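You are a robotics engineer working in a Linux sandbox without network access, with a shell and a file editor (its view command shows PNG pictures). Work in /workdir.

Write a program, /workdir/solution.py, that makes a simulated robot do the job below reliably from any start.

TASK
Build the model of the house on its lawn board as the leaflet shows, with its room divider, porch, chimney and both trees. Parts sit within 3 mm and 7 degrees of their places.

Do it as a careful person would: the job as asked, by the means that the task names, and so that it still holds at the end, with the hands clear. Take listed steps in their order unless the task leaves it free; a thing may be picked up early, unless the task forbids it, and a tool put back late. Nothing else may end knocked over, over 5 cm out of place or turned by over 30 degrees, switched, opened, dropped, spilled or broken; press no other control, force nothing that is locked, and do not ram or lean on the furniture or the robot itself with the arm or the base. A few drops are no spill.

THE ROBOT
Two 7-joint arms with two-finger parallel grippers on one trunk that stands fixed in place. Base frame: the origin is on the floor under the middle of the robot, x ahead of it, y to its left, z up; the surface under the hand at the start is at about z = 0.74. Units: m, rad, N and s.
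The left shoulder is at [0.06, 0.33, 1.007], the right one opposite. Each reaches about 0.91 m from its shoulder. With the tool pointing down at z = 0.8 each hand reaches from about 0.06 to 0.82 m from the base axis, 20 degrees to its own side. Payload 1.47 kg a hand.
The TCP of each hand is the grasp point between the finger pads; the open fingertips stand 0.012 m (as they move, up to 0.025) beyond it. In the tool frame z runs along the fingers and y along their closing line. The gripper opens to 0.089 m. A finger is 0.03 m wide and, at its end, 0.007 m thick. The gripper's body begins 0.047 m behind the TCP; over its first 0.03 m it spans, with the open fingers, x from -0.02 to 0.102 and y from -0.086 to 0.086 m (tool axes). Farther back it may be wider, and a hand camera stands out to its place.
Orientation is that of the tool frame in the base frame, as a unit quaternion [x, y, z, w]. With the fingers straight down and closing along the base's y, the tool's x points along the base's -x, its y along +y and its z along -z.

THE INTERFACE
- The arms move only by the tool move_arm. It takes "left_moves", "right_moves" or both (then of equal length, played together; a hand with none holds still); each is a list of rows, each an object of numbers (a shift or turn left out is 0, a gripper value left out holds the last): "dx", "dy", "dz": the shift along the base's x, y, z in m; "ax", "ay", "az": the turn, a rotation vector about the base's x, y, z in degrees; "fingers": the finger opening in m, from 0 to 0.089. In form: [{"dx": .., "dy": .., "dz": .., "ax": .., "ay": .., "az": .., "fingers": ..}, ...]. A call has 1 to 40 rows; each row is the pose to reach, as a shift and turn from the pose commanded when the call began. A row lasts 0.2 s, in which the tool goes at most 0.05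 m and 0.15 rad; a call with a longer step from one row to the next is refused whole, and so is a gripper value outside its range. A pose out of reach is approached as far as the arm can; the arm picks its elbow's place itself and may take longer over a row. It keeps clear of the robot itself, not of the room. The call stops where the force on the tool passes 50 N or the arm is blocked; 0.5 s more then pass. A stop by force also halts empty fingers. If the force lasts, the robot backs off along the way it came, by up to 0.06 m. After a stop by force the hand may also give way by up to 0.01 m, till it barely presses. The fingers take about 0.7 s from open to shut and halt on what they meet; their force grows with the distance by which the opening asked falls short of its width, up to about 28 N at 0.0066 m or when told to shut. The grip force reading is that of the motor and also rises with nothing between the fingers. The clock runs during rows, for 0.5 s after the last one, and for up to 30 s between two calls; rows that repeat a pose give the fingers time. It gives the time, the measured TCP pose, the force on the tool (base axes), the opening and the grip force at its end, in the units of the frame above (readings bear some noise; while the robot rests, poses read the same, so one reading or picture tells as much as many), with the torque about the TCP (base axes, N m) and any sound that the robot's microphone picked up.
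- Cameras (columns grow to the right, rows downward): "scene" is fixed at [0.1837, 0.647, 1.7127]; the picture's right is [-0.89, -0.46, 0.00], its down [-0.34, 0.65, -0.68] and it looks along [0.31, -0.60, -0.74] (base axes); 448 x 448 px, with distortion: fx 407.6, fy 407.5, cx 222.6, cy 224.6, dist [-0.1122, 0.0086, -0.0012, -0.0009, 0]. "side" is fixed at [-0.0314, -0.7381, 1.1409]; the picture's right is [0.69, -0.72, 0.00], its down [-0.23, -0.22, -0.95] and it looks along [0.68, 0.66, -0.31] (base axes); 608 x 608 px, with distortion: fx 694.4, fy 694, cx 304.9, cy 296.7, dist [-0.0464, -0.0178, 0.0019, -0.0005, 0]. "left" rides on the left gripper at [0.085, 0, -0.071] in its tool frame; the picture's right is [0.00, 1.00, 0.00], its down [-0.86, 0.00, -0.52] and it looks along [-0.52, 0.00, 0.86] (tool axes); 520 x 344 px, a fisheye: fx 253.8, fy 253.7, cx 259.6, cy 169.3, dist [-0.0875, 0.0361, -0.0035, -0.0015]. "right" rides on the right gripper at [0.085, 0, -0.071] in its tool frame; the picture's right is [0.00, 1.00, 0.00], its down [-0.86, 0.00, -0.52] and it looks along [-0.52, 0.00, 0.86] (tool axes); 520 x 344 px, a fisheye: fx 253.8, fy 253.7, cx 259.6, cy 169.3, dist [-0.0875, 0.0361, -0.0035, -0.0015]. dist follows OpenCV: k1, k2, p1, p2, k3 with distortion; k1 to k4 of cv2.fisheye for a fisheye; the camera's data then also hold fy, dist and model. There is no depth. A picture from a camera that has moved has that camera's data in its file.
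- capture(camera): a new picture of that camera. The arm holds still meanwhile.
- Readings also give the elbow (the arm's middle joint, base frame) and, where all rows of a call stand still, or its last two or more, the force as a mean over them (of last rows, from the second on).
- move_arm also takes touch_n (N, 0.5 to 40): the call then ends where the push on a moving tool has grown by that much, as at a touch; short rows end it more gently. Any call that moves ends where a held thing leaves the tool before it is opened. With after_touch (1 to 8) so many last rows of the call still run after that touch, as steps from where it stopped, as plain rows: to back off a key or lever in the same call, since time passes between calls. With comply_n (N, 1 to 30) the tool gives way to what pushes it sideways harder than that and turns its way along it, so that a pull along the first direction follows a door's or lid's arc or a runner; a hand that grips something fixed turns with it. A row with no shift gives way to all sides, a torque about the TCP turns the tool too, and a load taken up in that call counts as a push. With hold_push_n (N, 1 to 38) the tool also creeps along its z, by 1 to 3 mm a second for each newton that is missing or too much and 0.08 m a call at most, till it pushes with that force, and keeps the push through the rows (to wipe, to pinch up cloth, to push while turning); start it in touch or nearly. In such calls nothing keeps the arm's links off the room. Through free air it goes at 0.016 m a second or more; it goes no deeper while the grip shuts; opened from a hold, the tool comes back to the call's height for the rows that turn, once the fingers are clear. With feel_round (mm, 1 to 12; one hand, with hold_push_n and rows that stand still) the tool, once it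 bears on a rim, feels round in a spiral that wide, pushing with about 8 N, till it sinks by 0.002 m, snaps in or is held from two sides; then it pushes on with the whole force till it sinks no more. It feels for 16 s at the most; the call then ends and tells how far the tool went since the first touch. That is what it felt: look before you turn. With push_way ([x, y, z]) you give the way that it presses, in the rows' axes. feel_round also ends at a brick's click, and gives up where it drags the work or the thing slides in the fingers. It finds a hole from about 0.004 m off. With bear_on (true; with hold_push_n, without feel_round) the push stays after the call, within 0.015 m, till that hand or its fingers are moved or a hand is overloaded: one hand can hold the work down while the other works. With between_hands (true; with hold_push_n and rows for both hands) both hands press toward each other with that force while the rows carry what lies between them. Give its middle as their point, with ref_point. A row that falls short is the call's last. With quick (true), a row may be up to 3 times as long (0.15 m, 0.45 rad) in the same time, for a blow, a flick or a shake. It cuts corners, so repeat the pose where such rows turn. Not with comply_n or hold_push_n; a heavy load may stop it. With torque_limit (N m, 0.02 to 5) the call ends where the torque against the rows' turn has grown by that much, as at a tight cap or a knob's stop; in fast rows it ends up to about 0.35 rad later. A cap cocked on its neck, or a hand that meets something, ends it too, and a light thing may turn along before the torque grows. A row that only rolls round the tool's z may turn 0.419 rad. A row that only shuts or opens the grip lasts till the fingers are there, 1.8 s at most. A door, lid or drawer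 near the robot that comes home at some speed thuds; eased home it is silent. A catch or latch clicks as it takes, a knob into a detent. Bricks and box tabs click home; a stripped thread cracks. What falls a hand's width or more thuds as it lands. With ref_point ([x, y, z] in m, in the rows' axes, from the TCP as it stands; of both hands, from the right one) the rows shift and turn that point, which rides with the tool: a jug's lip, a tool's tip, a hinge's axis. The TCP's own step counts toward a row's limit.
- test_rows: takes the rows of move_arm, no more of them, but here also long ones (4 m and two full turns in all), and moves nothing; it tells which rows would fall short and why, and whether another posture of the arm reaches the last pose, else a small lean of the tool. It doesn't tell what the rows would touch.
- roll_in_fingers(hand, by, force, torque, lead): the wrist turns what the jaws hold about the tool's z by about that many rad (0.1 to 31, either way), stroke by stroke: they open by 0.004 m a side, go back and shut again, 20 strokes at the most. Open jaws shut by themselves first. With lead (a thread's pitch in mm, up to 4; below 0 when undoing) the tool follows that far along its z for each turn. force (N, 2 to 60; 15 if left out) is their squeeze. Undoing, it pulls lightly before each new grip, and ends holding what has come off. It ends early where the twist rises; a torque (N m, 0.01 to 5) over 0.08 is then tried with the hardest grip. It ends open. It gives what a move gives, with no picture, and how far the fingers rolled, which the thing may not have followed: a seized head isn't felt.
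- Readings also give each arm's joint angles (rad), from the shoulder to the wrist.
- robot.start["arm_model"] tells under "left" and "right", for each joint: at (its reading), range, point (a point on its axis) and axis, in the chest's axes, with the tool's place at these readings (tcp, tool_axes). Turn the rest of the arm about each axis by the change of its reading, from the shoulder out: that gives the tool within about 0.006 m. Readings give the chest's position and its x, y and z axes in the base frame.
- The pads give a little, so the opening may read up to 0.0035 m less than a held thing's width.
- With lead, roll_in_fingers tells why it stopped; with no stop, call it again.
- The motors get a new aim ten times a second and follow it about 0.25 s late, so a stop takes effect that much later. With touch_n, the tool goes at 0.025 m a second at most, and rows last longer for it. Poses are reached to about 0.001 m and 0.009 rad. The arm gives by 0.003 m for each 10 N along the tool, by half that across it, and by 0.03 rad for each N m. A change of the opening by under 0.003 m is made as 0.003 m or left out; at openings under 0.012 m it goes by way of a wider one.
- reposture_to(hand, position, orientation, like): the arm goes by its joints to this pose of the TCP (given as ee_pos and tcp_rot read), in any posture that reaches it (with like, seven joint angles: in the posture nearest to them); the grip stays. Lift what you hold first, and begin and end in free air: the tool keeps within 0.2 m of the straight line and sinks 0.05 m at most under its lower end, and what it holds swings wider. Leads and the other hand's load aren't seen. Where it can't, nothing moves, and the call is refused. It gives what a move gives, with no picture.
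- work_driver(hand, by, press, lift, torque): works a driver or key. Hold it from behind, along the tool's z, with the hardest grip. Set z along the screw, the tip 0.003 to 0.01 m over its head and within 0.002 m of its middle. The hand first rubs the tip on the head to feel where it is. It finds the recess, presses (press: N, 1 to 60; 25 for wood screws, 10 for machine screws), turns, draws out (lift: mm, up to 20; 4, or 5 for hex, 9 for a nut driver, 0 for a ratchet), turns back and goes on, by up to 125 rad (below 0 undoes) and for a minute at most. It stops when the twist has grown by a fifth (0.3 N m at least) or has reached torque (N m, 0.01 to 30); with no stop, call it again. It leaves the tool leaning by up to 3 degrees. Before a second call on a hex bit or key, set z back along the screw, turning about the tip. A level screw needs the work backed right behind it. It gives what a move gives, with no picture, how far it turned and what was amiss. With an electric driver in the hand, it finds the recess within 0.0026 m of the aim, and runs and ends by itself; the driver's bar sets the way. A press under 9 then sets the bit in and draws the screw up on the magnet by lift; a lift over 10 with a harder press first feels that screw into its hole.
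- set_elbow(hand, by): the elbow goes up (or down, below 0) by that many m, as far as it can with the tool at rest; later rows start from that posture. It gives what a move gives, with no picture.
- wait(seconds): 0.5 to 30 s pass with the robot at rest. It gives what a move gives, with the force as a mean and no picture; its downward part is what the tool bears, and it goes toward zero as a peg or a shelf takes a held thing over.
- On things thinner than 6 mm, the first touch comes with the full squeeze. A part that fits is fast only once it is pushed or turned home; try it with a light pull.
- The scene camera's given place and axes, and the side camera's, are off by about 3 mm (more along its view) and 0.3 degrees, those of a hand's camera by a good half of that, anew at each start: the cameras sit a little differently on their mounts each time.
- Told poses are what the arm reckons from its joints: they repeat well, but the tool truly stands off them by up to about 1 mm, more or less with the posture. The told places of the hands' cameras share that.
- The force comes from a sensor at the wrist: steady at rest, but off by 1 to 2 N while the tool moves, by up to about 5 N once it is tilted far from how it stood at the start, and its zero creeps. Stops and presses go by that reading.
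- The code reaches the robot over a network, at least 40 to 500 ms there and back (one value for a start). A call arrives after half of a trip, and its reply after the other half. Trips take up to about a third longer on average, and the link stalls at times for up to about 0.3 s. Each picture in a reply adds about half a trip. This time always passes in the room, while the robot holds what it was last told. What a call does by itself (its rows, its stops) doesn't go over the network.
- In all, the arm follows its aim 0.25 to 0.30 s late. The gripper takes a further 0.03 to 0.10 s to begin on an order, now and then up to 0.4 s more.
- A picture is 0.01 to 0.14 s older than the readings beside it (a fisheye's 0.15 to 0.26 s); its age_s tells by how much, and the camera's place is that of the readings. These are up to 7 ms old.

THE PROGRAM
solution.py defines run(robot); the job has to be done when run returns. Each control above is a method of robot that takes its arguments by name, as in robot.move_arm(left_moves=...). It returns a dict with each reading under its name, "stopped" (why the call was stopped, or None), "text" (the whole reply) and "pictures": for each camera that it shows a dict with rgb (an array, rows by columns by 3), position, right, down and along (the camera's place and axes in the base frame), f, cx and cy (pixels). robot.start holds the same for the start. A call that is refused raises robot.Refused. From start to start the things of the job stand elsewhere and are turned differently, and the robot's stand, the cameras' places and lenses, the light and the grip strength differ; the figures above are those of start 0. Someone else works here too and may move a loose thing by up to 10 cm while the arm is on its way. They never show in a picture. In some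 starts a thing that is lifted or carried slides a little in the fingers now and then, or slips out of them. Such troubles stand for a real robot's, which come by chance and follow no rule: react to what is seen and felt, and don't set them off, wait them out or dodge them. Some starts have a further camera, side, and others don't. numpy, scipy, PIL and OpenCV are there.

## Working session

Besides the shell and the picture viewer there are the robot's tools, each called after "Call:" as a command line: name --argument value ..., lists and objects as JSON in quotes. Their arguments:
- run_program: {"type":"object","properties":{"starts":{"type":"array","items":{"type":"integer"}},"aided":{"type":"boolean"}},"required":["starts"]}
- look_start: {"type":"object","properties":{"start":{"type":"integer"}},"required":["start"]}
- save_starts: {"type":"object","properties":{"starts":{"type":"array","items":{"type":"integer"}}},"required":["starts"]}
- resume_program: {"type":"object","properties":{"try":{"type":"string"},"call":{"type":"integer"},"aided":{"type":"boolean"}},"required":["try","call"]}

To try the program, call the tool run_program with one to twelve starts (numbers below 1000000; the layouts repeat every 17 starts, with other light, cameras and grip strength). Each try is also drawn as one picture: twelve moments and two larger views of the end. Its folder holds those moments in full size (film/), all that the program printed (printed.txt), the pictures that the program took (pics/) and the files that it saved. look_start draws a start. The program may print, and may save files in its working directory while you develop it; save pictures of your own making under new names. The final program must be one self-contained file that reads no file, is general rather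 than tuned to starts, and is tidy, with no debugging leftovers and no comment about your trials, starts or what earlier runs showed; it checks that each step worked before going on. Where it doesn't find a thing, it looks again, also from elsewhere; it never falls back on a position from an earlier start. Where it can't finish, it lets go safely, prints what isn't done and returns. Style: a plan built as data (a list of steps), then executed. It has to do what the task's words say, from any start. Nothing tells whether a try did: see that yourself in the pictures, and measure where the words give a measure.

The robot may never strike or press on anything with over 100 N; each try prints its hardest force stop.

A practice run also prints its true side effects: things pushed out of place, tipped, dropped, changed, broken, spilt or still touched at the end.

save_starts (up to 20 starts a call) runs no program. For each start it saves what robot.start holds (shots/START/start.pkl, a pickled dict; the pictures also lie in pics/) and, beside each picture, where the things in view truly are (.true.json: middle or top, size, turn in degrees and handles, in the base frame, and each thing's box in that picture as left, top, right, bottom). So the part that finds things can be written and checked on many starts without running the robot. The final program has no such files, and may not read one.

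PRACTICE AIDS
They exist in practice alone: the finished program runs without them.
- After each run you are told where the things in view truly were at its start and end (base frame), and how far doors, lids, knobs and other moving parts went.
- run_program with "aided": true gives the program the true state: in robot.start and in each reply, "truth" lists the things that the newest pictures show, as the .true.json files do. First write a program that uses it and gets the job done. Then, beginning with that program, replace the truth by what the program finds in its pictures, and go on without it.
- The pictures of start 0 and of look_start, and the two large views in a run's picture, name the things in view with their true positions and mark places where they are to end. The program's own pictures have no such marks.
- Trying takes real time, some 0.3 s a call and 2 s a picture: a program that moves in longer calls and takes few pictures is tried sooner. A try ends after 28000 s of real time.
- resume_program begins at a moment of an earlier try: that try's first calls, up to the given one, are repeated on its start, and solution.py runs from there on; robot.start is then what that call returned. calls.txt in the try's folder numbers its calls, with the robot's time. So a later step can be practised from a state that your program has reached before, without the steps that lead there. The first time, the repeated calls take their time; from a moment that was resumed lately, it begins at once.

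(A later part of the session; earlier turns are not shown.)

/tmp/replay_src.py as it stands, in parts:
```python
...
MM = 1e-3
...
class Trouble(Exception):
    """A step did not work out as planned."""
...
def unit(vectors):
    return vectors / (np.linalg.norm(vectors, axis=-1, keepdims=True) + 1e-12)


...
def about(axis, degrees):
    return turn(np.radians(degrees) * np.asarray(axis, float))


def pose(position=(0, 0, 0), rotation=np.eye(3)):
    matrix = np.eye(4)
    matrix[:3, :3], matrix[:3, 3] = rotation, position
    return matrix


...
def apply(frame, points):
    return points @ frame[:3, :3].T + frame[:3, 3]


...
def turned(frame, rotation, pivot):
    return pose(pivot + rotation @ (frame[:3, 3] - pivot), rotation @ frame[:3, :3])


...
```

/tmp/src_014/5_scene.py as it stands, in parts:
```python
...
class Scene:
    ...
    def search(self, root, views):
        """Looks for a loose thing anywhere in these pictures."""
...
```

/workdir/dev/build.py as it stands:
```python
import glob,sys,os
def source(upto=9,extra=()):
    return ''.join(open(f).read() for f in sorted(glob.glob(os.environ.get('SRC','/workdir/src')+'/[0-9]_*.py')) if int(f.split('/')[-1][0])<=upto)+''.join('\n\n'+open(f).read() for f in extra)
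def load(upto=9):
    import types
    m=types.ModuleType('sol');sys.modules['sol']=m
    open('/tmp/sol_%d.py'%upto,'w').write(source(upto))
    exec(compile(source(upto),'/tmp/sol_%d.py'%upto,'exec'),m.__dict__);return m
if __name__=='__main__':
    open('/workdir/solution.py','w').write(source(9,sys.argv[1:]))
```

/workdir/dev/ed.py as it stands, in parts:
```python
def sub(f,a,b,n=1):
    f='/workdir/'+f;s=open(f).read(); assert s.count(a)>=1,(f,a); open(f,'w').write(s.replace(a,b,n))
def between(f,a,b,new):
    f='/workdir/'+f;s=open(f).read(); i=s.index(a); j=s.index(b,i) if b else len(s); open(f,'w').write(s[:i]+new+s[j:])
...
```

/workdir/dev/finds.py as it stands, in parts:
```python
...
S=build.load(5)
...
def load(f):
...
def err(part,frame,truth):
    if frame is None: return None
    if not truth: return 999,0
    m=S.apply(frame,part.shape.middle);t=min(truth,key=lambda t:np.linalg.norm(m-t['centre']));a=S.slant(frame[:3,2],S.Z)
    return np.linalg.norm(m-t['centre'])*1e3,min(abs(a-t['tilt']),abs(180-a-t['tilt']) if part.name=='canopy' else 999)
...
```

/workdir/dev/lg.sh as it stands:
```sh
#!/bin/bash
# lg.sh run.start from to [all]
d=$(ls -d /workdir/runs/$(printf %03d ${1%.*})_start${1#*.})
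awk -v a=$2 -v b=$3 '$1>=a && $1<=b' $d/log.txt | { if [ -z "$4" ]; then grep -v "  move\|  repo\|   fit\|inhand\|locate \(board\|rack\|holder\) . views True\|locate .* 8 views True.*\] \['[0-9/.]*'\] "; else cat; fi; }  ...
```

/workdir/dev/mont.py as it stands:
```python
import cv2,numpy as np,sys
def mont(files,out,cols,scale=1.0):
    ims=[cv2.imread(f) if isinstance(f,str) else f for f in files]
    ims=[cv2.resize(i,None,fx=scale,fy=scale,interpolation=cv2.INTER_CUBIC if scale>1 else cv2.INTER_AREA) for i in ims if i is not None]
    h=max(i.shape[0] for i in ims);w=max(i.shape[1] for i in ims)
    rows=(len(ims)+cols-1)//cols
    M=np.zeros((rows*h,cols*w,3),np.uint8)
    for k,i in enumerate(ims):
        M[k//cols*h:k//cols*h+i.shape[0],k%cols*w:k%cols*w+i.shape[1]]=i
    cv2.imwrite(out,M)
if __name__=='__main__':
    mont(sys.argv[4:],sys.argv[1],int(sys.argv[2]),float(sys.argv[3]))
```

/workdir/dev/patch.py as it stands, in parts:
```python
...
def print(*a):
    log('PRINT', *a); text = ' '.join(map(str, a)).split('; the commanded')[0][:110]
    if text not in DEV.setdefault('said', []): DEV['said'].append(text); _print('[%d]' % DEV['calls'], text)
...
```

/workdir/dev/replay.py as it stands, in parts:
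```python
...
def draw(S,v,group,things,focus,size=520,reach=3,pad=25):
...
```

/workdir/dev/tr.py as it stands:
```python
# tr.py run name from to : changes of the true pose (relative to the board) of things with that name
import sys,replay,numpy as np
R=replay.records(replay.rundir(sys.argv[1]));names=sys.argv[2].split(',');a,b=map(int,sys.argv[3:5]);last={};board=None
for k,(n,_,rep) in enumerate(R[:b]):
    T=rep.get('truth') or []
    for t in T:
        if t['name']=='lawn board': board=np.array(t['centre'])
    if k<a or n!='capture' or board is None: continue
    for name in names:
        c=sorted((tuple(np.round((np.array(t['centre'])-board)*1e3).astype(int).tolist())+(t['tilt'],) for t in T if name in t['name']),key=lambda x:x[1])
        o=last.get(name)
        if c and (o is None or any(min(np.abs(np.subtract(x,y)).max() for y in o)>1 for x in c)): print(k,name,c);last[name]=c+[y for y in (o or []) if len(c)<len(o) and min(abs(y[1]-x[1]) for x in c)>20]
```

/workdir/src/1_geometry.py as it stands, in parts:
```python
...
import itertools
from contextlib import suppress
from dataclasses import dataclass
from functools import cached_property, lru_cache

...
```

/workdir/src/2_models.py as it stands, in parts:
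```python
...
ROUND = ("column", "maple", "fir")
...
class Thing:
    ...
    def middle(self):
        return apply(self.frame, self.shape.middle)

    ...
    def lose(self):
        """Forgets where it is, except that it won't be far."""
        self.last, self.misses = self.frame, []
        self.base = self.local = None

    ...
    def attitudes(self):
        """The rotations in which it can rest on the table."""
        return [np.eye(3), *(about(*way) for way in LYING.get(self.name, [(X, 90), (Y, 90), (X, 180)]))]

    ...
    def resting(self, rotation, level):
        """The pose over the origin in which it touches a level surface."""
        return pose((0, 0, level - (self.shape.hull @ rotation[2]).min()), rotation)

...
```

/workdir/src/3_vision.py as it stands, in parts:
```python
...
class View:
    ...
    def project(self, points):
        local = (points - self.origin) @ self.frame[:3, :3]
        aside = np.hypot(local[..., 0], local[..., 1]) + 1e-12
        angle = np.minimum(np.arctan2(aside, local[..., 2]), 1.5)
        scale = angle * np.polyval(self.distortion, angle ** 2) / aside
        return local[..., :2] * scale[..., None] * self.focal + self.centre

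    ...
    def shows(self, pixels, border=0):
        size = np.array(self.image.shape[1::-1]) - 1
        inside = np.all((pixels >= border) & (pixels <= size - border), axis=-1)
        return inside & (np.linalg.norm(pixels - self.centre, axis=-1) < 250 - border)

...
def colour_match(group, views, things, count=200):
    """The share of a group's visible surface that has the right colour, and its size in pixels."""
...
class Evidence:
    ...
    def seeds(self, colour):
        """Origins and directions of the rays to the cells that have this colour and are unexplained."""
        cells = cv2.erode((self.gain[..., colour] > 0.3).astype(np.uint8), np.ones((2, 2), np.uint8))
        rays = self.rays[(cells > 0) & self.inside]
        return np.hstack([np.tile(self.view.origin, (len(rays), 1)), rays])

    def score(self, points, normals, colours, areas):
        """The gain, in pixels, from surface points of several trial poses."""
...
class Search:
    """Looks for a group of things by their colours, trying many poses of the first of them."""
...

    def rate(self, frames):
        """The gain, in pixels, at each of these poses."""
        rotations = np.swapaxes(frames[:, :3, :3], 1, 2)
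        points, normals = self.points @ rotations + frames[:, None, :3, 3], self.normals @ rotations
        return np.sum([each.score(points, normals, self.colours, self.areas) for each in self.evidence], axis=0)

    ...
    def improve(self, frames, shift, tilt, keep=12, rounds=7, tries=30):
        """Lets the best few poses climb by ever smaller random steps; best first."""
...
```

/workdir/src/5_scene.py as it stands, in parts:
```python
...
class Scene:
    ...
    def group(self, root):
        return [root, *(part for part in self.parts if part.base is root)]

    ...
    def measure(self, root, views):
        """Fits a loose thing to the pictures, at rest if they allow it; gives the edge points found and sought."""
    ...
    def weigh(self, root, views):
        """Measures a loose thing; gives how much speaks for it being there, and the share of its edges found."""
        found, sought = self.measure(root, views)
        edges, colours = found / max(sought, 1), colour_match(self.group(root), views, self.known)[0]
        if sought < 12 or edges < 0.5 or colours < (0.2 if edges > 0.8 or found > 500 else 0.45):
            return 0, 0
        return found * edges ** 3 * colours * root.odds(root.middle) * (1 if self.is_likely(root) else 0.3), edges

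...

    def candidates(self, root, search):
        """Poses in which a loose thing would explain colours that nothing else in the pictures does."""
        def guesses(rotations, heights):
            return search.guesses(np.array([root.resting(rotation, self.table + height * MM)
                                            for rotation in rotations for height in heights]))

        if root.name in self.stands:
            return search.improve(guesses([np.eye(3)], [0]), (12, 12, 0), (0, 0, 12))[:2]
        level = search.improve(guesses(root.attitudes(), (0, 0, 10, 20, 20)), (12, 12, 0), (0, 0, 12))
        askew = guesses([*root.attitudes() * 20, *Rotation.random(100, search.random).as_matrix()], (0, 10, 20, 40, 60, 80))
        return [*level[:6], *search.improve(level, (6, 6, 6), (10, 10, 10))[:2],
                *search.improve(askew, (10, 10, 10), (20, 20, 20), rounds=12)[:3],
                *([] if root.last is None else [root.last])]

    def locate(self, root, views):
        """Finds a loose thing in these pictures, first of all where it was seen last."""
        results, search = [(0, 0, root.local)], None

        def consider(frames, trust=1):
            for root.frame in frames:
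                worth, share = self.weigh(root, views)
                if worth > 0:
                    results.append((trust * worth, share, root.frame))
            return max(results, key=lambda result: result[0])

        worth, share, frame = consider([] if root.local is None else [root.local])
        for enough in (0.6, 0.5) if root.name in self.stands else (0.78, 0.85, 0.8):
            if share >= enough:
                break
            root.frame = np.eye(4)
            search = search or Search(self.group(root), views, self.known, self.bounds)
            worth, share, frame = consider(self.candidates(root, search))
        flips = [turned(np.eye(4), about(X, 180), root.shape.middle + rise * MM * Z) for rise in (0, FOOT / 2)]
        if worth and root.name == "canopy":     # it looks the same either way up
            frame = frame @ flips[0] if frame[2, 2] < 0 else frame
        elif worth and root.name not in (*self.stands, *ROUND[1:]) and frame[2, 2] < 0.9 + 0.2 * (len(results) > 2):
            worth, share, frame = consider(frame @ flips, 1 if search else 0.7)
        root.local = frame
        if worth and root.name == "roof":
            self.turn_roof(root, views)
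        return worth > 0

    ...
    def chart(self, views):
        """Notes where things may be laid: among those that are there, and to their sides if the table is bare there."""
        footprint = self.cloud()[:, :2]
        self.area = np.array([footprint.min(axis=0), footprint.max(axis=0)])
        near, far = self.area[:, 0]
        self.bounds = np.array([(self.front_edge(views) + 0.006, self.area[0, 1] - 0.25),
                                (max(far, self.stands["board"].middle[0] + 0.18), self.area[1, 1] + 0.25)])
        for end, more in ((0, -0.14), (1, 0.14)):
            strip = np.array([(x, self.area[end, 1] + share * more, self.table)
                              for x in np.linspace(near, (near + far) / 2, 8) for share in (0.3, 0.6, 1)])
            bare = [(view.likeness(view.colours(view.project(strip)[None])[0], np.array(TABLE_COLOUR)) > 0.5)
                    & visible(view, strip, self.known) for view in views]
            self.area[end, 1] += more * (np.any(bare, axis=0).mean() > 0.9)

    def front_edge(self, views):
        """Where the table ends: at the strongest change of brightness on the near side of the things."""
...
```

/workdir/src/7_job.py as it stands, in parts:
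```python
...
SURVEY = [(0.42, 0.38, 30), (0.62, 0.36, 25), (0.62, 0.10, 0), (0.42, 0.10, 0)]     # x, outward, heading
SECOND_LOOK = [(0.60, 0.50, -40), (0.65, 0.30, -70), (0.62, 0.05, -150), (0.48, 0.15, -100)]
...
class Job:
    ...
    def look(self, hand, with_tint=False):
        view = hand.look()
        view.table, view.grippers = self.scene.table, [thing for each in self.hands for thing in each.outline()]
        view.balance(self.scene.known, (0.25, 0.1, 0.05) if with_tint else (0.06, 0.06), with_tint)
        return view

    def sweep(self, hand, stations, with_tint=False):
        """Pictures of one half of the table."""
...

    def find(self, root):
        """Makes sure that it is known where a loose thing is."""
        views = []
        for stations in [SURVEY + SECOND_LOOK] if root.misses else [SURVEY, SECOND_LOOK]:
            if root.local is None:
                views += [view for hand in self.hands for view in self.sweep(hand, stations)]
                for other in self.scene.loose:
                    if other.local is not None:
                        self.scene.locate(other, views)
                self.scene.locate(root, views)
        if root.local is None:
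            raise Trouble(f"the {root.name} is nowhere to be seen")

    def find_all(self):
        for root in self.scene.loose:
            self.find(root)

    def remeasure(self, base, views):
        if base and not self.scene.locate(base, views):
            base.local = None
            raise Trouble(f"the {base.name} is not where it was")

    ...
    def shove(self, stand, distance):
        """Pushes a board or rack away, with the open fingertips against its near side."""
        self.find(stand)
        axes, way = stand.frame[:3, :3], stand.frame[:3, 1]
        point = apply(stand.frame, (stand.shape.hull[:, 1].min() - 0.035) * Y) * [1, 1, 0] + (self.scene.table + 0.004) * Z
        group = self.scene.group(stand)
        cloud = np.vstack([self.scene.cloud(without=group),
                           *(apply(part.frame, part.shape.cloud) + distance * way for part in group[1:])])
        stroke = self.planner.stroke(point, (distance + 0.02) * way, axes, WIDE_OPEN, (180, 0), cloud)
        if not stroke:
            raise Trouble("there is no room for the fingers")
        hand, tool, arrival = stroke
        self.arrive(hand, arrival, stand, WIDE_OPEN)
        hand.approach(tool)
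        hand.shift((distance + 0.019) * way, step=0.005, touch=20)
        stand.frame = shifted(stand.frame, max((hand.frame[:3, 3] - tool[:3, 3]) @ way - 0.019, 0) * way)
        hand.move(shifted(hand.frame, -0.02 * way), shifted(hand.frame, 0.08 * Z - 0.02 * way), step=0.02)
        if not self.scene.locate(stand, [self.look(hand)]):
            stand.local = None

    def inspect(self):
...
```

```bash
cd /workdir/dev; export OMP_NUM_THREADS=1 OPENBLAS_NUM_THREADS=1; python3 tr.py 20.116 gable 0 460; W=200 ./lg.sh 20.120 546 700 | grep -v confirm
```

```text
6 gable [(39, 308, 56, 0), (-5, 309, 56, 0)]
31 gable [(0, 307, 56, 0), (-44, 308, 56, 0)]
55 gable [(12, 307, 56, 14), (-44, 308, 56, 0)]
367 gable [(86, 305, 56, 14), (30, 306, 56, 0)]
423 gable [(28, -82, 157, 0), (86, 305, 56, 14)]
430 gable [(26, -82, 136, 0), (86, 305, 56, 14)]
437 gable [(26, -82, 69, 1), (86, 305, 56, 14)]
443 gable [(26, -81, 58, 0), (86, 305, 56, 14)]
 546 927 grip l 0 w0.0 F [0.3, -0.3, 0.2]
 546 927 PRINT column: FORCED DROP
 547 929 grip l 0.012 w12.0 F [0.4, -0.2, 0.2]
 568 962 locate column 8 views True [591.5 -86.9 744.3] tilt 90 true[-0.5 0.1 -0.7] t90 NEW [76/0.79, 92/0.85, 15/0.85, 19/0.88, 8/0.74, 80/0.79, 98/0.86, 97/0.87, 65/0.78, 69/0.78, 44/0.71, 43/0.71] 
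 575 983 TAKE column right tilt 6/0 stretch 0.79/0.63 hold [-22.4 6. 15.5] to [544.4 -328.3 744.1]
 578 993 locate column 1 views True [591.9 -85.3 744. ] tilt 90 true[-0.1 1.7 -1. ] t90 [0.4 1.4 -0.3 -0. -0. 0.4] [26/0.87, 17/0.81, 13/0.75] 0.1s
 580 997 locate roof 1 views True [751.2 -283.1 770.6] tilt 0 true[0.2 -1.1 -0.4] t0 [-0.4 -1.1 -0.2 0.1 -0.1 0.6] [6/0.94] 0.1s
 580 997 locate column 1 views True [590.8 -86.5 744. ] tilt 90 true[-1.2 0.5 -1. ] t90 [-1.2 -1.4 0. 0. 0. 0.4] [92/0.98, 30/0.78, 23/0.73] 0.3s
 584 1002 text move_arm stopped in row 3 (right hand): the force on the tool changed by as much as was asked; the commanded pose now lies on the rows line, as far along as the tool got
 585 1003 hover 0.5 [0.2 0.5 0. ]
 586 1004 grip r 0 w10.0 F [0.9, -0.5, 0.2]
 594 1021 text move_arm stopped in row 11 (right hand): the force on the tool changed by as much as was asked; the commanded pose now lies on the rows line, as far along as the tool got
 595 1023 grip r 0.020999999999999998 w20.8 F [0.8, -0.5, 0.4]
 597 1024 locate column 1 views True [544.5 -360.2 744. ] tilt 90 true[0.5 1.8 -1. ] t90 [0.1 -0.6 -0.6 0.1 5.7 -0. ] [30/0.97, 12/0.79, 12/0.78] 0.1s
 597 1024 PRINT column: it did not come to lie as planned
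 598 1026 grip r 0.032799999999999996 w32.8 F [1.0, -0.5, 0.1]
 608 1043 TAKE column right tilt 6/0 stretch 0.68/0.63 hold [-22.4 6. 56.5] to [564.4 -368.3 744.1]
 611 1055 locate column 1 views True [543.4 -362.1 744. ] tilt 90 true[-0.6 -0.1 -1. ] t90 [-0.3 -1.9 -0. -0. 0. -1.4] [12/0.93, 5/0.79, 5/0.79] 0.1s
 613 1058 locate column 1 views True [544.1 -362.8 744. ] tilt 90 true[0.1 -0.8 -1. ] t90 [0.1 -0.7 -0. -0. 0. 1. ] [25/0.93, 8/0.73, 4/0.63] 0.2s
 617 1063 text move_arm stopped in row 3 (right hand): the force on the tool changed by as much as was asked; the commanded pose now lies on the rows line, as far along as the tool got
 618 1064 hover 0.5 [0.3 0.1 0. ]
 619 1066 grip r 0 w10.0 F [0.8, -0.5, 0.0]
 627 1080 text move_arm stopped in row 11 (right hand): the force on the tool changed by as much as was asked; the commanded pose now lies on the rows line, as far along as the tool got
 628 1081 grip r 0.020999999999999998 w20.4 F [0.8, -0.6, 0.8]
 630 1083 locate column 1 views True [547.8 -396.3 744. ] tilt 90 true[-0.2 -1.3 -1. ] t90 [0.2 -0.7 -0.8 3.1 5.3 -0.1] [25/0.99, 8/0.74, 3/0.60] 0.1s
 630 1083 PRINT column: it did not come to lie as planned
 631 1084 grip r 0.0324 w32.4 F [0.7, -0.1, 0.0]
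 641 1102 TAKE column right tilt 6/0 stretch 0.67/0.64 hold [-22.4 6. 56.5] to [564.4 -388.3 744.1]
 644 1111 locate column 1 views True [548.9 -394.6 744. ] tilt 90 true[0.9 0.4 -1. ] t90 [1.4 1.6 0. -0. 0. -0.6] [7/0.85, 3/0.75, 4/0.78] 0.2s
 646 1115 locate column 1 views True [549.7 -393.7 744. ] tilt 90 true[1.7 1.3 -1. ] t90 [0.4 1.1 0. 0. -0. 0.8] [17/0.92, 8/0.82, 4/0.70] 0.1s
 650 1120 text move_arm stopped in row 3 (right hand): the force on the tool changed by as much as was asked; the commanded pose now lies on the rows line, as far along as the tool got
 651 1121 hover 0.5 [-0.5 0. 0. ]
 652 1122 grip r 0 w9.6 F [0.4, -0.5, 0.0]
 660 1136 text move_arm stopped in row 12 (right hand): the force on the tool changed by as much as was asked; the commanded pose now lies on the rows line, as far along as the tool got
 661 1137 grip r 0.020999999999999998 w20.8 F [0.8, -0.8, 0.1]
 663 1139 locate column 1 views True [549. -415.6 744.1] tilt 90 true[1. 1.4 -0.9] t90 [-0.1 0.2 -0.6 2.8 5.7 0.5] [18/0.97, 8/0.83, 5/0.74] 0.1s
 663 1139 PRINT column: it did not come to lie as planned
 664 1140 grip r 0.032799999999999996 w32.8 F [0.6, -0.7, 0.0]
 674 1156 TAKE column right tilt 6/0 stretch 0.69/0.65 hold [-22.4 6. 31.5] to [564.4 -408.3 744.1]
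 677 1165 locate column 1 views True [549.4 -416.8 744. ] tilt 90 true[1.4 0.2 -1. ] t90 [0.9 -1.5 -0.1 -0. 0. -1.2] [5/0.80, 3/0.78, 3/0.79] 0.1s
 679 1169 locate holder 1 views False [] 0.7s
 679 1169 locate column 1 views True [548.5 -416.4 744. ] tilt 90 true[0.5 0.6 -1. ] t90 [-1.4 0.7 0. 0. -0. 1.2] [23/0.97, 11/0.85, 4/0.67] 0.1s
 683 1175 text move_arm stopped in row 3 (right hand): the force on the tool changed by as much as was asked; the commanded pose now lies on the rows line, as far along as the tool got
 684 1176 hover 0.5 [0.1 -0.1 0. ]
 685 1177 grip r 0 w10.0 F [0.0, -0.3, 0.1]
 693 1190 text move_arm stopped in row 10 (right hand): the force on the tool changed by as much as was asked; the commanded pose now lies on the rows line, as far along as the tool got
 694 1191 grip r 0.020999999999999998 w20.8 F [0.2, -0.4, 0.2]
 696 1192 locate column 1 views True [551.8 -436.8 744.1] tilt 90 true[1.8 1.2 -0.9] t90 [2.8 -1.2 -1.6 2.8 5.3 0.5] [20/0.96, 6/0.74, 7/0.76] 0.1s
 696 1192 PRINT column: it did not come to lie as planned
 697 1194 grip r 0.032799999999999996 w32.8 F [0.6, -0.4, 0.2]
```

```bash
cd /workdir/dev; W=200 ./lg.sh 20.121 296 385 | grep -v "confirm \(div\|door\)"; echo; W=200 ./lg.sh 20.122 348 456 | grep -v confirm
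```

```text
 296 491 grip l 0 w0.0 F [0.1, 0.2, 0.1]
 296 491 PRINT gable: FORCED DROP
 297 492 grip l 0.012 w12.0 F [0.0, 0.1, 0.2]
 317 522 locate gable 8 views True [737.2 142.4 808.2] tilt 31 true[2.2 1.4 -0.8] t32 NEW [367/0.84, 36/0.52, 361/0.84, 479/0.90, ] 33.2s
 324 548 confirm window wall size 2725 see 0.06 share 0.98 [-0.2 0.2 0.2 -0.1 8.3 -0.3] true[0.3 1. 0.1] t9
 324 548 TAKE gable right tilt 50/40 stretch 0.96/0.66 hold [19.7 0. 118.4] to [501.7 82.2 739.6]
 327 557 locate gable 1 views True [733.5 143. 809.3] tilt 33 true[-1.5 2. 0.3] t32 [-4.6 1.3 1.8 0.7 1.2 -0.3] [164/0.99, ] 2.3s
 329 560 locate board 1 views False [] 7.3s
 329 560 locate gable 1 views True [733.1 141.5 809.4] tilt 34 true[-1.9 0.5 0.4] t32 [-1. -1.1 0.6 0.6 0.6 0.2] [294/0.99, ] 0.9s
 333 567 grip r 0 w8.0 F [-0.4, -0.5, 0.1]
 341 582 text move_arm stopped in row 12 (right hand): the force on the tool changed by as much as was asked; the commanded pose now lies on the rows line, as far along as the tool got
 342 583 grip r 0.019 w19.1 F [-0.3, -0.6, 0.1]
 344 585 locate gable 1 views True [502.8 82.8 795.1] tilt 0 true[-0.2 -1.2 -0.9] t0 [-0.8 -0.6 -0.7 -0.4 0.4 0.4] [62/0.99] 0.3s
 344 585 TAKE doorway wall left tilt 8/0 stretch 0.81/0.87 hold [0. -0. 78.6] to [635.4 51.4 753.2]
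 355 601 grip l 0 w8.0 F [0.4, 0.1, 0.4]
 361 607 sight doorway wall on board [-0.3 -28. 7.1] lean [0.1 0.2] yaw 0.0 true[-0.1 -0.5 -0.2] t0
 366 615 sight doorway wall on board [-0.7 -28.9 3.5] lean [0. 0.1] yaw 0.0 true[0.1 -0.1 0.5] t0
 369 624 text move_arm stopped in row 14 (left hand): the force on the tool changed by as much as was asked; the commanded pose now lies on the rows line, as far along as the tool got
 371 624 sight doorway wall on board [-0.2 -26.3 -7.8] lean [-0.2 -0.4] yaw -0.1 true[-0.3 -0.5 0.2] t1
 372 630 grip l 0.019 w18.5 F [0.6, 0.3, 0.2]
 375 632 PRINT gable: there was no way to take it from where it lay
 376 635 grip l 0.0305 w30.4 F [0.7, 0.5, 0.0]

 348 576 grip r 0 w0.0 F [-0.1, -0.7, -0.8]
 348 576 PRINT column: FORCED DROP
 349 577 grip r 0.012 w12.0 F [0.0, -0.7, -0.8]
 371 613 locate column 8 views True [811.7 -262.8 745.5] tilt 90 true[235.7 -239.8 -38.5] t0 NEW [29/0.91, 3/0.55, 3/0.56, 13/0.78, 8/0.69, 5/0.64, 0/0.53, 24/0.83, 24/0.83] 26.9s
 378 636 SLIDE column
 382 656 locate column 1 views True [813.5 -204.5 745.3] tilt 90 true[237.5 -181.5 -38.7] t0 [7.9 122. -0.2 27.6 -2.7 174.8] [1/0.51, 4/0.64, 1/0.50, 2/0.53, 2/0.52, 1/0.51, 1/0.51, 0/0.55, 2/0.52, 5/
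 382 656 PRINT column: the column is not where it was
 383 661 grip r 0.012 w12.0 F [-0.2, -0.7, -0.2]
 392 677 SLIDE column
 396 694 locate column 1 views True [837.6 -47.1 745.4] tilt 90 true[261.6 -24.1 -38.6] t0 [16.2 93.9 0. 0. -0. 179.7] [0/0.54, 5/0.77, 2/0.66, 0/0.54, 0/0.55, 2/0.66, 2/0.62, 6/0.79, 2/0.68, 7/0.81, 
 396 694 PRINT column: the column is not where it was
 397 699 grip r 0.012 w12.0 F [-1.3, -0.6, -0.3]
 406 714 SLIDE column
 410 733 locate column 1 views True [838.2 -49.6 745.4] tilt 90 true[262.2 -26.6 -38.6] t0 [0.2 -2.5 0. -0. -0. -0.7] [6/0.79, 7/0.84, 7/0.85] 0.9s
 412 738 PRINT column: there was no way to take it from where it lay
 413 740 grip r 0.012 w12.0 F [-0.7, -0.8, -0.5]
 435 777 locate column 8 views True [845.7 -45.7 747.2] tilt 94 true[269.7 -22.7 -36.8] t0 NEW [61/0.78, 41/0.67, 36/0.65, 95/0.81, 18/0.58, 38/0.69, 3/0.52, 62/0.76, 127/0.87, 93/0.84, 13/0.68, 68/0.
 442 801 SLIDE column
 442 801 PRINT column: there was no way to take it from where it lay
 454 846 text move_arm left hand out of reach, approached as far as the arm can: row 9 (row 9: joint 7 at its end (1 is at the shoulder); short by 0.044 m and 0.07 rad)
 455 848 PRINT column: the left hand cant reach that far
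```

```bash
cd /workdir/dev; export OMP_NUM_THREADS=1 OPENBLAS_NUM_THREADS=1; W=230 ./lg.sh 20.121 372 375 all; python3 tr.py 20.121 "window,doorway,gable" 290 400; ls ../runs/020_start121/case*  ../runs/020_start120/case*; W=200 ./lg.sh 20.116 49 56; python3 fx.py 20.117:459:column 20.122:371:column 20.122:435:column 20.122:382:column
```

```text
 372 630 grip l 0.019 w18.5 F [0.6, 0.3, 0.2]
 373 632 move l by [-0.6 -0.1 45. ] err [0.1 0.1 -0.2 -0.1 0.1 -0. ] F [0.7, 0.4, 0.1] w18.5 
 375 632 locate board 2 views True [662.3 50.2 750.5] tilt 0 true[0.3 -0.8 0.5] t0 [-0. -0.2 -0.1 -0.1 0.1 0. ] [1496/0.96] 0.7s
 375 632 fit [374, 375] doorway wall [-0. 0. -0. -0. -0.1 -0. ] [375 392] c0.89 true[0.1 -0.9 -0.1] t0 | cam [-0.6 -1.8 0.6 0.1 0.1 0.1] | board [-0.1 0. -0.1 0.1 -0.1 0. ] [1730 1788] c0.81 true[0.3 -0.8 0.4] t0
 375 632 confirm doorway wall size 5254 see 0.02 share 0.95 [-0.4 0. -0.1 -0.1 0.2 -0.1] true[0. -0.9 -0.2] t0
 375 632 PRINT gable: there was no way to take it from where it lay
301 window [(81, 0, 40, 9)]
301 doorway [(-30, -1, 40, 8)]
301 gable [(73, 90, 59, 32), (119, 255, 56, 0)]
338 gable [(-161, 32, 87, 0), (119, 255, 56, 0)]
344 gable [(-159, 33, 46, 0), (119, 255, 56, 0)]
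360 doorway [(-28, 0, 55, 0)]
365 doorway [(-29, 0, 51, 0)]
370 doorway [(-26, 0, 40, 1)]
../runs/020_start120/case375.pkl
../runs/020_start120/case575.pkl
../runs/020_start120/case608.pkl
../runs/020_start120/case641.pkl
../runs/020_start120/case674.pkl
../runs/020_start120/case707.pkl
../runs/020_start120/case740.pkl
../runs/020_start120/case773.pkl
../runs/020_start120/case806.pkl
../runs/020_start120/case839.pkl
../runs/020_start120/case872.pkl
../runs/020_start120/case905.pkl
../runs/020_start121/case57.pkl
 49 122 grip l 0 w0.0 F [-0.3, 0.0, -0.3]
 49 122 PRINT divider: FORCED DROP
 50 123 grip l 0.012 w12.0 F [-0.2, -0.2, -0.3]
20.117:459:column 127/156 c0.94(299,90) 136/154 c0.94(300,90) 93/158 c0.92(305,0) 23/36 c0.96p(208,84) 71/89 c0.93(189,90) 87/166 c0.91(311,44) 107/162 c0.91(292,90) 95/172 c0.91(312,49) 87/158 c0.91(301,121) 73/154 c0.91(298,73) 157/185 c0.94(299,90) 152/184 c0.94(300,90) => [299.  90.] {((0.598, -0.203, 0.772), 0)}
20.122:371:column 156/247 c0.95(503,0) 148/186 c0.95(411,90) 89/189 c0.96(418,0) 158/247 c0.94(515,0) 200/242 c0.96(481,90) 204/255 c0.95(481,90) 192/285 c0.93(509,44) 201/280 c0.95(509,48) 153/266 c0.79(504,56) 93/192 c0.93(429,126) 93/195 c0.94(430,50) 146/183 c0.95(408,90) 166/248 c0.94(507,0) 212/258 c0.95(481,90) 85/176 c0.95(427,0) 143/223 c0.93(475,90) 100/182 c0.95(417,0) 178/282 c0.93(510,47) 96/190 c0.95(431,42) 150/248 c0.82(512,120) 175/279 c0.93(510,48) 96/187 c0.89(430,118) 247/292 c0.96(474,90) 259/300 c0.97(475,90) => [475.  90.] {((0.477, -0.348, 0.791), 0)}
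20.122:435:column 151/194 c0.96(412,90) 206/253 c0.94(486,90) 106/187 c0.95(421,0) 129/195 c0.95(424,90) 95/139 c0.95(342,0) 95/145 c0.95(363,0) 116/194 c0.86(431,51) 162/197 c0.96(412,90) 120/164 c0.81(396,90) 134/168 c0.81(400,90) 105/196 c0.83(435,59) 153/195 c0.96(412,90) 143/246 c0.94(507,0) 155/235 c0.89(476,90) 96/144 c0.95(341,0) 95/148 c0.95(362,0) 185/271 c0.92(513,43) 161/198 c0.96(411,90) 188/271 c0.92(515,47) 94/179 c0.90(415,58) 102/196 c0.87(432,55) 254/300 c0.95(479,90) 255/297 c0.95(480,90) => [480.  90.] {((0.477, -0.348, 0.791), 0)}
20.122:382:column 53/104 c0.97(347,90) 16/76 c0.87(355,0) 64/126 c0.90(356,90) 95/132 c0.85(359,90) 15/75 c0.82(376,0) 49/97 c0.96(365,90) 40/80 c0.92(354,0) 23/74 c0.88(356,0) 61/121 c0.96(356,90) 8/100 c0.86(355,37) 5/86 c0.87(354,152) 13/128 c0.87(368,54) 28/78 c0.90(355,0) 18/80 c0.69(381,0) 65/122 c0.96(357,90) 58/137 c0.90(363,90) 50/97 c0.96(365,90) 27/80 c0.64(386,0) 28/78 c0.90(355,0) 19/81 c0.75(377,0) 3/103 c0.87(352,140) 6/97 c0.88(363,43) 13/115 c0.87(360,105) 29/78 c0.87(356,0) 17/79 c0.67(378,0) 64/126 c0.90(356,90) 80/121 c0.83(349,90) 37/82 c0.94(356,0) 39/89 c0.92(355,0) 29/78 c0.87(356,0) 18/81 c0.67(378,0) 7/76 c0.87(360,149) 1/78 c0.87(364,138) 1/84 c0.87(357,27) 83/122 c0.88(359,90) 95/123 c0.87(362,90) => [362.  90.] {((0.477, -0.348, 0.791), 0)}
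```

View /workdir/view/a.png

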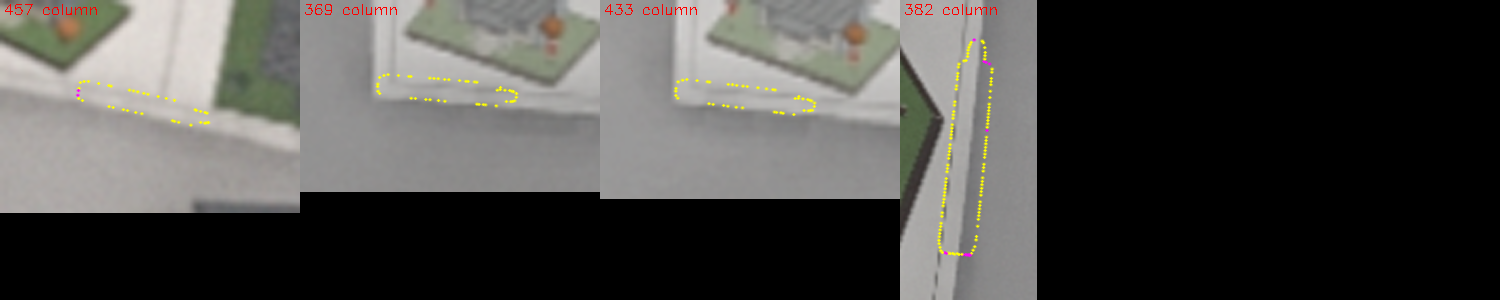

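```bash
cd /workdir/dev; export OMP_NUM_THREADS=1 OPENBLAS_NUM_THREADS=1; cat fy.py; cat > x.py <<'EOF'
import sys,fx,replay,numpy as np
from finds import S,mont,err
ims=[]
for n in sys.argv[1:]:
    r,sc,part,views,truth=fx.load(n);t=truth[0];c=np.array(t['centre'])
    part.frame=np.eye(4);search=S.Search([part],views,sc.known,sc.bounds)
    fr=S.pose(c-part.shape.middle);fl=S.turned(fr,S.about(S.X,180),c)
    print(n,'rate true',search.rate(np.array([fr,fl])),[ (round(float(e.score((search.points@fr[:3,:3].T+fr[:3,3])[None],search.normals[None],search.colours,search.areas)[0]))) for e in search.evidence],'seeds',[len(e.seeds(S.WHITE)) for e in search.evidence])
    C=sc.candidates(part,search);print([(int(x),(S.apply(f,part.shape.middle)*1e3).astype(int).tolist()) for x,f in zip(search.rate(np.array(C)),C)])
    for f in (fr,fl):
        part.frame=f;print(sc.weigh(part,views),sc.measure(part,views),S.colour_match([part],views,sc.known),err(part,part.frame,truth))
    part.frame=fr
    for v in views:
        if v.shows(v.project(c),10): ims.append(replay.draw(S,v,[],sc.known,part,200,pad=20))
mont(ims,'/workdir/view/a.png',6)
EOF
python3 x.py 20.117:459:column 20.122:371:column
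```

```text
# fy.py k/n run... : bench of recorded locates (first finds of strays and all survey finds) with truth
import sys,time,numpy as np,pickle,os,glob,cv2,fx,finds
from finds import S,err
if sys.argv[1]=='make':
    for run in sys.argv[2:]:
        pics,recs=fx.index(run);seen=set()
        for r in recs:
            name=fx.NAMES[r['part']];call=r['views'][-1]['call']
            if name in ('board','rack','holder') or call<25 or r['things'][r['part']][0] is not None or (call,r['part']) in seen: continue
            seen.add((call,r['part']))
            r=dict(r,views=[dict(v,image=cv2.imread(pics[v['call']])[...,::-1]) for v in r['views']])
            pickle.dump(r,open('/workdir/data/finds/%s_%d_%s.pkl'%(run,call,name.split()[0]),'wb'))
20.117:459:column rate true [66. 24.] [0, 0, 25, 10, 13, 9, 12, -3] seeds [3, 1, 39, 60, 20, 102, 36, 75]
[(401, [898, -191, 765]), (388, [907, -192, 755]), (364, [896, -210, 782]), (257, [590, 4, 755]), (252, [587, -7, 765]), (432, [903, -218, 785]), (409, [895, -190, 768]), (433, [905, -219, 785]), (420, [885, -198, 804]), (419, [893, -196, 789])]
(np.float64(134.1786590557309), np.float64(0.9248826291079812)) [196 212] (np.float64(0.8610323161542377), np.float64(919.9359538441396)) (np.float64(1.1502167983572884), np.float64(0.03420256024406526))
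(np.float64(21.615828754841417), np.float64(0.8)) [168 210] (np.float64(0.8376711441134422), np.float64(856.7151843527135)) (np.float64(1.0570802577018024), np.float64(179.99414843791118))
20.122:371:column rate true [-79. -38.] [0, 0, 0, -28, 15, -17, -23, -25] seeds [3, 12, 48, 22, 142, 378, 296, 139]
[(491, [851, -28, 792]), (490, [836, -136, 765]), (477, [836, -131, 792]), (476, [861, -21, 772]), (470, [841, -41, 765]), (452, [852, -35, 755]), (626, [853, -25, 789]), (609, [863, -20, 785]), (653, [861, -31, 794]), (600, [837, -135, 811]), (585, [839, -136, 808])]
(np.float64(51.316527017886365), np.float64(0.9121621621621622)) [136 148] (np.float64(0.5009211808772449), np.float64(683.1300619014548)) (np.float64(0.8093976010543511), np.float64(0.07410425729857587))
(np.float64(12.09087656264883), np.float64(0.87248322147651)) [129 149] (np.float64(0.46714066599419163), np.float64(604.3729222993541)) (np.float64(1.06580946144817), np.float64(179.93167949461807))
```

View /workdir/view/a.png

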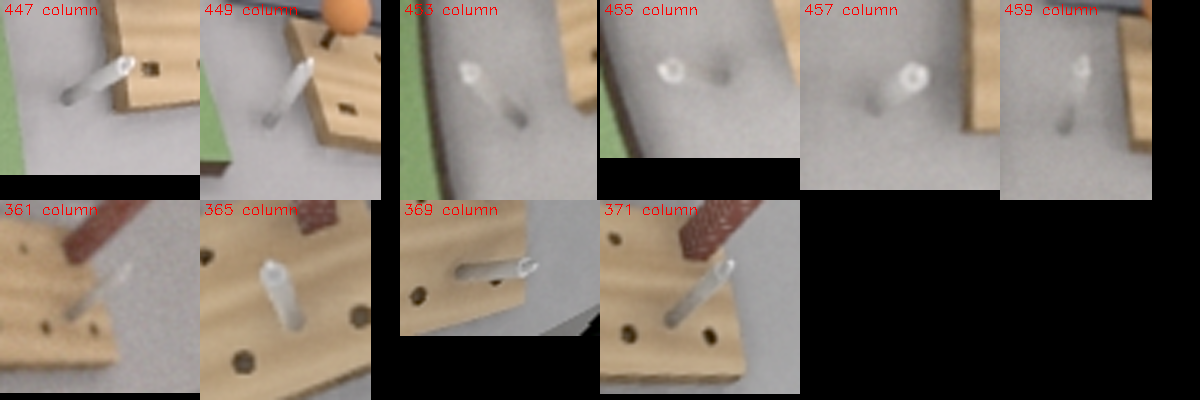

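```bash
cd /workdir/dev; export OMP_NUM_THREADS=1 OPENBLAS_NUM_THREADS=1; cp -r ../src /tmp/src_020; cat ed.py; cat finds.py; python3 - <<'EOF'
from ed import *
# standing column by its top
sub(V,'''    def rate(self, frames):
        """The gain, in pixels, at each of these poses."""''','''    def above(self, height):
        """The same search, by the upper part of the thing alone."""
        search, keep = copy(self), self.points[:, 2] > height
        for name in ("points", "normals", "colours", "areas"):
            setattr(search, name, getattr(self, name)[keep])
        return search

    def rate(self, frames):
        """The gain, in pixels, at each of these poses."""''')
sub(G,'from contextlib import suppress\n','from contextlib import suppress\nfrom copy import copy\n')
between(S,'    def candidates(self, root, search):','    def locate(self, root, views):','''    def candidates(self, root, search):
        """Poses in which a loose thing would explain colours that nothing else in the pictures does."""
        def rests(rotations, heights):
            return np.array([root.resting(rotation, self.table + height * MM) for rotation in rotations for height in heights])

        if root.name in self.stands:
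            return search.improve(search.guesses(rests([np.eye(3)], [0])), (12, 12, 0), (0, 0, 12))[:2]
        level = search.improve(search.guesses(rests(root.attitudes(), (0, 0, 10, 20, 20))), (12, 12, 0), (0, 0, 12))
        askew = rests([*root.attitudes() * 20, *Rotation.random(100, search.random).as_matrix()], (0, 10, 20, 40, 60, 80))
        found = [*level[:6], *search.improve(level, (6, 6, 6), (10, 10, 10))[:2],
                 *search.improve(search.guesses(askew), (10, 10, 10), (20, 20, 20), rounds=12)[:3]]
        if root.name == "column":       # when it stands, its sides are as grey as the table
            search = search.above(50 * MM)
            found += list(search.improve(search.guesses(rests([np.eye(3)], (0, 19))), (4, 4, 0), (0, 0, 0))[:5])
        return found if root.last is None else [*found, root.last]

''')
EOF
```

```text
def sub(f,a,b,n=1):
    f='/workdir/'+f;s=open(f).read(); assert s.count(a)>=1,(f,a); open(f,'w').write(s.replace(a,b,n))
def between(f,a,b,new):
    f='/workdir/'+f;s=open(f).read(); i=s.index(a); j=s.index(b,i) if b else len(s); open(f,'w').write(s[:i]+new+s[j:])
G,M,V,A,S,P,J=['src/%s.py'%n for n in ('1_geometry','2_models','3_vision','4_arms','5_scene','6_planner','7_job')]
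# finds.py [pattern]: the current locate on saved cases
import build,pickle,glob,sys,time,numpy as np,os,cv2
from mont import mont
np.set_printoptions(precision=0,suppress=True,linewidth=200)
S=build.load(5)
TRUE={'board':'lawn board','divider':'room divider','gable':'gable wall','door':'model door','column':'porch column','fir':'model fir','maple':'model maple','chimney':'model chimney','canopy':'porch canopy','roof':'model roof'}
def load(f):
    r=pickle.load(open(f,'rb'));sc=S.Scene();ev=sc.everything;sc.table=r['table']
    for t,(l,b) in zip(ev,r['things']): t.local,t.base=l,None if b is None else ev[b]
    if 'bounds' in r: sc.bounds=r['bounds']
    else:
        st=pickle.load(open('/workdir/runs/014_start%s/step1.pkl'%os.path.basename(f).split('_')[0].split('.')[1],'rb'))['state'];sc.bounds=st['area']+[(0,-.11),(0,.11)];sc.bounds[0,0]=st['things'][0][0][0,3]-.214;sc.bounds[1,0]=max(st['area'][1,0],st['things'][0][0][0,3]+.18)
    views=[]
    for d in r['views']:
        v=S.View.__new__(S.View);v.__dict__.update(d);v.image=d['image'].astype(np.float32);v._maps=None;v.table=sc.table
        v.grippers=[t for f,w in d['hands'] for t in (S.Thing('fingers',S.finger_shape(round(w,3)),f),S.Thing('body',S.gripper_shade(round(w,3)),f))];views.append(v)
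    part=ev[r['part']]
    truth=[t for v in views for t in v.truth if t['name']==TRUE.get(part.name,part.name)]
    truth=[t for t in truth if all(np.linalg.norm(o.middle-t['centre'])>.008 for o in sc.known if o is not part and o.name==part.name)]
    return r,sc,part,views,truth
def err(part,frame,truth):
    if frame is None: return None
    if not truth: return 999,0
    m=S.apply(frame,part.shape.middle);t=min(truth,key=lambda t:np.linalg.norm(m-t['centre']));a=S.slant(frame[:3,2],S.Z)
    return np.linalg.norm(m-t['centre'])*1e3,min(abs(a-t['tilt']),abs(180-a-t['tilt']) if part.name=='canopy' else 999)
def crop(part,views,c,label,size=250):
    v=min(views,key=lambda v:np.linalg.norm(c-v.origin)*(1+np.linalg.norm(v.project(c)-v.centre)/200)*(3-2*S.visible(v,(c+.01*S.Z)[None],[])[0]));px=v.project(c)
    r=int(max(30,(part.shape.radius+.03)*254/np.linalg.norm(c-v.origin)))
    im=cv2.getRectSubPix(np.clip(255*(v.image[...,::-1]/255)**.7,0,255).astype(np.uint8),(2*r,2*r),tuple(map(float,px)));s=size/(2*r);im=cv2.resize(im,(size,size),interpolation=cv2.INTER_CUBIC)
    if part.local is not None:
        for q in v.project(S.apply(part.frame,part.shape.hull[::max(1,len(part.shape.hull)//16)])): cv2.circle(im,tuple(((q-px+r)*s).astype(int)),2,(0,255,255),-1)
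    im=im[::-1,::-1].copy();cv2.putText(im,label,(3,14),0,.45,(0,0,255),1);return im
if __name__=='__main__':
    fs=sorted(f for p in sys.argv[2:] for f in glob.glob('/workdir/data/finds/'+p));k,n=map(int,sys.argv[1].split('/'));E=[];T=[]
    for f in fs[k::n]:
        r,sc,part,views,truth=load(f);t=time.time();ok=sc.locate(part,views);T.append(time.time()-t);name=os.path.basename(f)[:-4]
        new,old=err(part,part.local if ok else None,truth),err(part,r['old'],truth);E.append([*(old or (np.nan,)*2),*(new or (np.nan,)*2)])
        bad=lambda e:(e is None and bool(truth)) or (e is not None and (e[0]>5 or e[1]>5))
        if bad(new) or bad(old): print('BAD ' if bad(new) else 'ok  ',name,len(views),'old',old and np.array(old),'new',new and np.array(new),'tilt',truth and truth[0]['tilt'],flush=True)
        if bad(new): cv2.imwrite('/tmp/bad_%s.png'%name,crop(part,views,np.array(truth[0]['centre']) if truth else part.middle,name))
    print(len(E),'median',np.nanmedian(E,axis=0).round(1).tolist(),'time %.1f max %.1f'%(np.mean(T),max(T)))
```

```bash
cd /workdir/dev; export OMP_NUM_THREADS=1 OPENBLAS_NUM_THREADS=1; python3 - <<'EOF'
from ed import *
sub(S,'''        results, search = [(0, 0, root.local)], None
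''','''        results, search, bounds = [(0, 0, root.local)], None, self.bounds.copy()
        bounds[1, 0] = max(bounds[1, 0], *(frame[0, 3] + 0.1 for frame in (root.local, root.last, pose()) if frame is not None))
''')
sub(S,'Search(self.group(root), views, self.known, self.bounds)','Search(self.group(root), views, self.known, bounds)')
sub(S,'''        self.bounds = np.array([(self.front_edge(views) + 0.006, self.area[0, 1] - 0.25),
                                (max(far, self.stands["board"].middle[0] + 0.18), self.area[1, 1] + 0.25)])''','''        self.bounds = np.array([(self.front_edge(views) + 0.006, self.area[0, 1] - 0.25),
                                (self.stands["board"].middle[0] + 0.15, self.area[1, 1] + 0.25)])     # short of the leaflet''')
sub(S,'''        root.local = frame
        if worth and root.name == "roof":''','''        if worth and root.name in ROUND and abs(frame[2, 2]) < 0.9:     # its roll is made such that y is level
            side = unit(np.cross(Z, frame[:3, 2]))
            frame = pose(frame[:3, 3], np.c_[np.cross(side, frame[:3, 2]), side, frame[:3, 2]])
        root.local = frame
        if worth and root.name == "roof":''')
sub(J,'''            base.local = None
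            raise Trouble(f"the {base.name} is not where it was")''','''            base.lose()
            raise Trouble(f"the {base.name} is not where it was")''')
sub(J,'''        if not self.scene.locate(stand, [self.look(hand)]):
            stand.local = None
''','''        if not self.scene.locate(stand, [self.look(hand)]):
            stand.lose()
''')
between(J,'    def find(self, root):','    def find_all(self):','''    def find(self, root):
        """Makes sure that it is known where a loose thing is; if it has been missed before, by more pictures."""
        views = []
        for stations in (SURVEY, SECOND_LOOK):
            if root.local is None:
                views += [view for hand in self.hands for view in self.sweep(hand, stations)]
                if stations is SECOND_LOOK or not root.misses:
                    for other in [*(other for other in self.scene.loose if other.local is not None), root]:
                        self.scene.locate(other, views)
        if root.local is None:
            raise Trouble(f"the {root.name} is nowhere to be seen")

''')
EOF
cat > x.py <<'EOF'
import sys,fx,replay,numpy as np
from finds import S,mont,err
for n in sys.argv[1:]:
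    r,sc,part,views,truth=fx.load(n);sc.bounds=sc.bounds.copy();sc.bounds[1,0]=sc.stands['board'].middle[0]+.15
    W=[];w=sc.weigh
    def weigh(root,views):
        x=w(root,views);W.append('%d/%.2f(%.0f,%.0f)'%(*x,*err(root,root.frame,truth)));return x
    sc.weigh=weigh;ok=sc.locate(part,views);print(n,' '.join(W),'=>',ok and np.round(err(part,part.local,truth)))
EOF
python3 x.py 20.117:459:column 20.122:371:column 20.122:435:column
```

```text
20.117:459:column 16/0.75(195,90) 22/0.71(207,90) 13/0.64(203,90) 19/0.80(213,90) 14/0.82(209,90) 118/0.91(1,0) 9/0.59(203,90) 12/0.75(209,90) 32/0.84(196,90) 9/0.71(199,90) 6/0.58(198,90) 145/0.94(1,0) 1/0.54(205,0) 4/0.95(231,2) 0/0.00(191,0) 0/0.00(218,22) 17/0.76(2,180) 17/0.76(2,180) => [1. 0.]
20.122:371:column 0/0.00(389,0) 0/0.00(362,0) 0/0.00(404,90) 0/0.00(401,90) 0/0.00(408,90) 0/0.00(393,90) 0/0.00(388,30) 0/0.00(393,90) 0/0.00(262,117) 0/0.00(340,90) 0/0.00(310,90) 52/0.93(1,0) 0/0.00(19,0) 0/0.00(318,0) 0/0.00(336,0) => [1. 0.]
20.122:435:column 0/0.00(372,90) 0/0.00(389,0) 0/0.00(379,90) 0/0.00(390,90) 0/0.00(355,0) 12/0.81(310,96) 0/0.00(356,30) 0/0.00(372,90) 0/0.00(290,90) 0/0.00(304,90) 0/0.00(300,90) 42/0.88(1,0) 0/0.00(19,0) 0/0.00(318,0) 0/0.00(341,0) 13/0.88(1,180) 12/0.87(1,180) => [1. 0.]
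```

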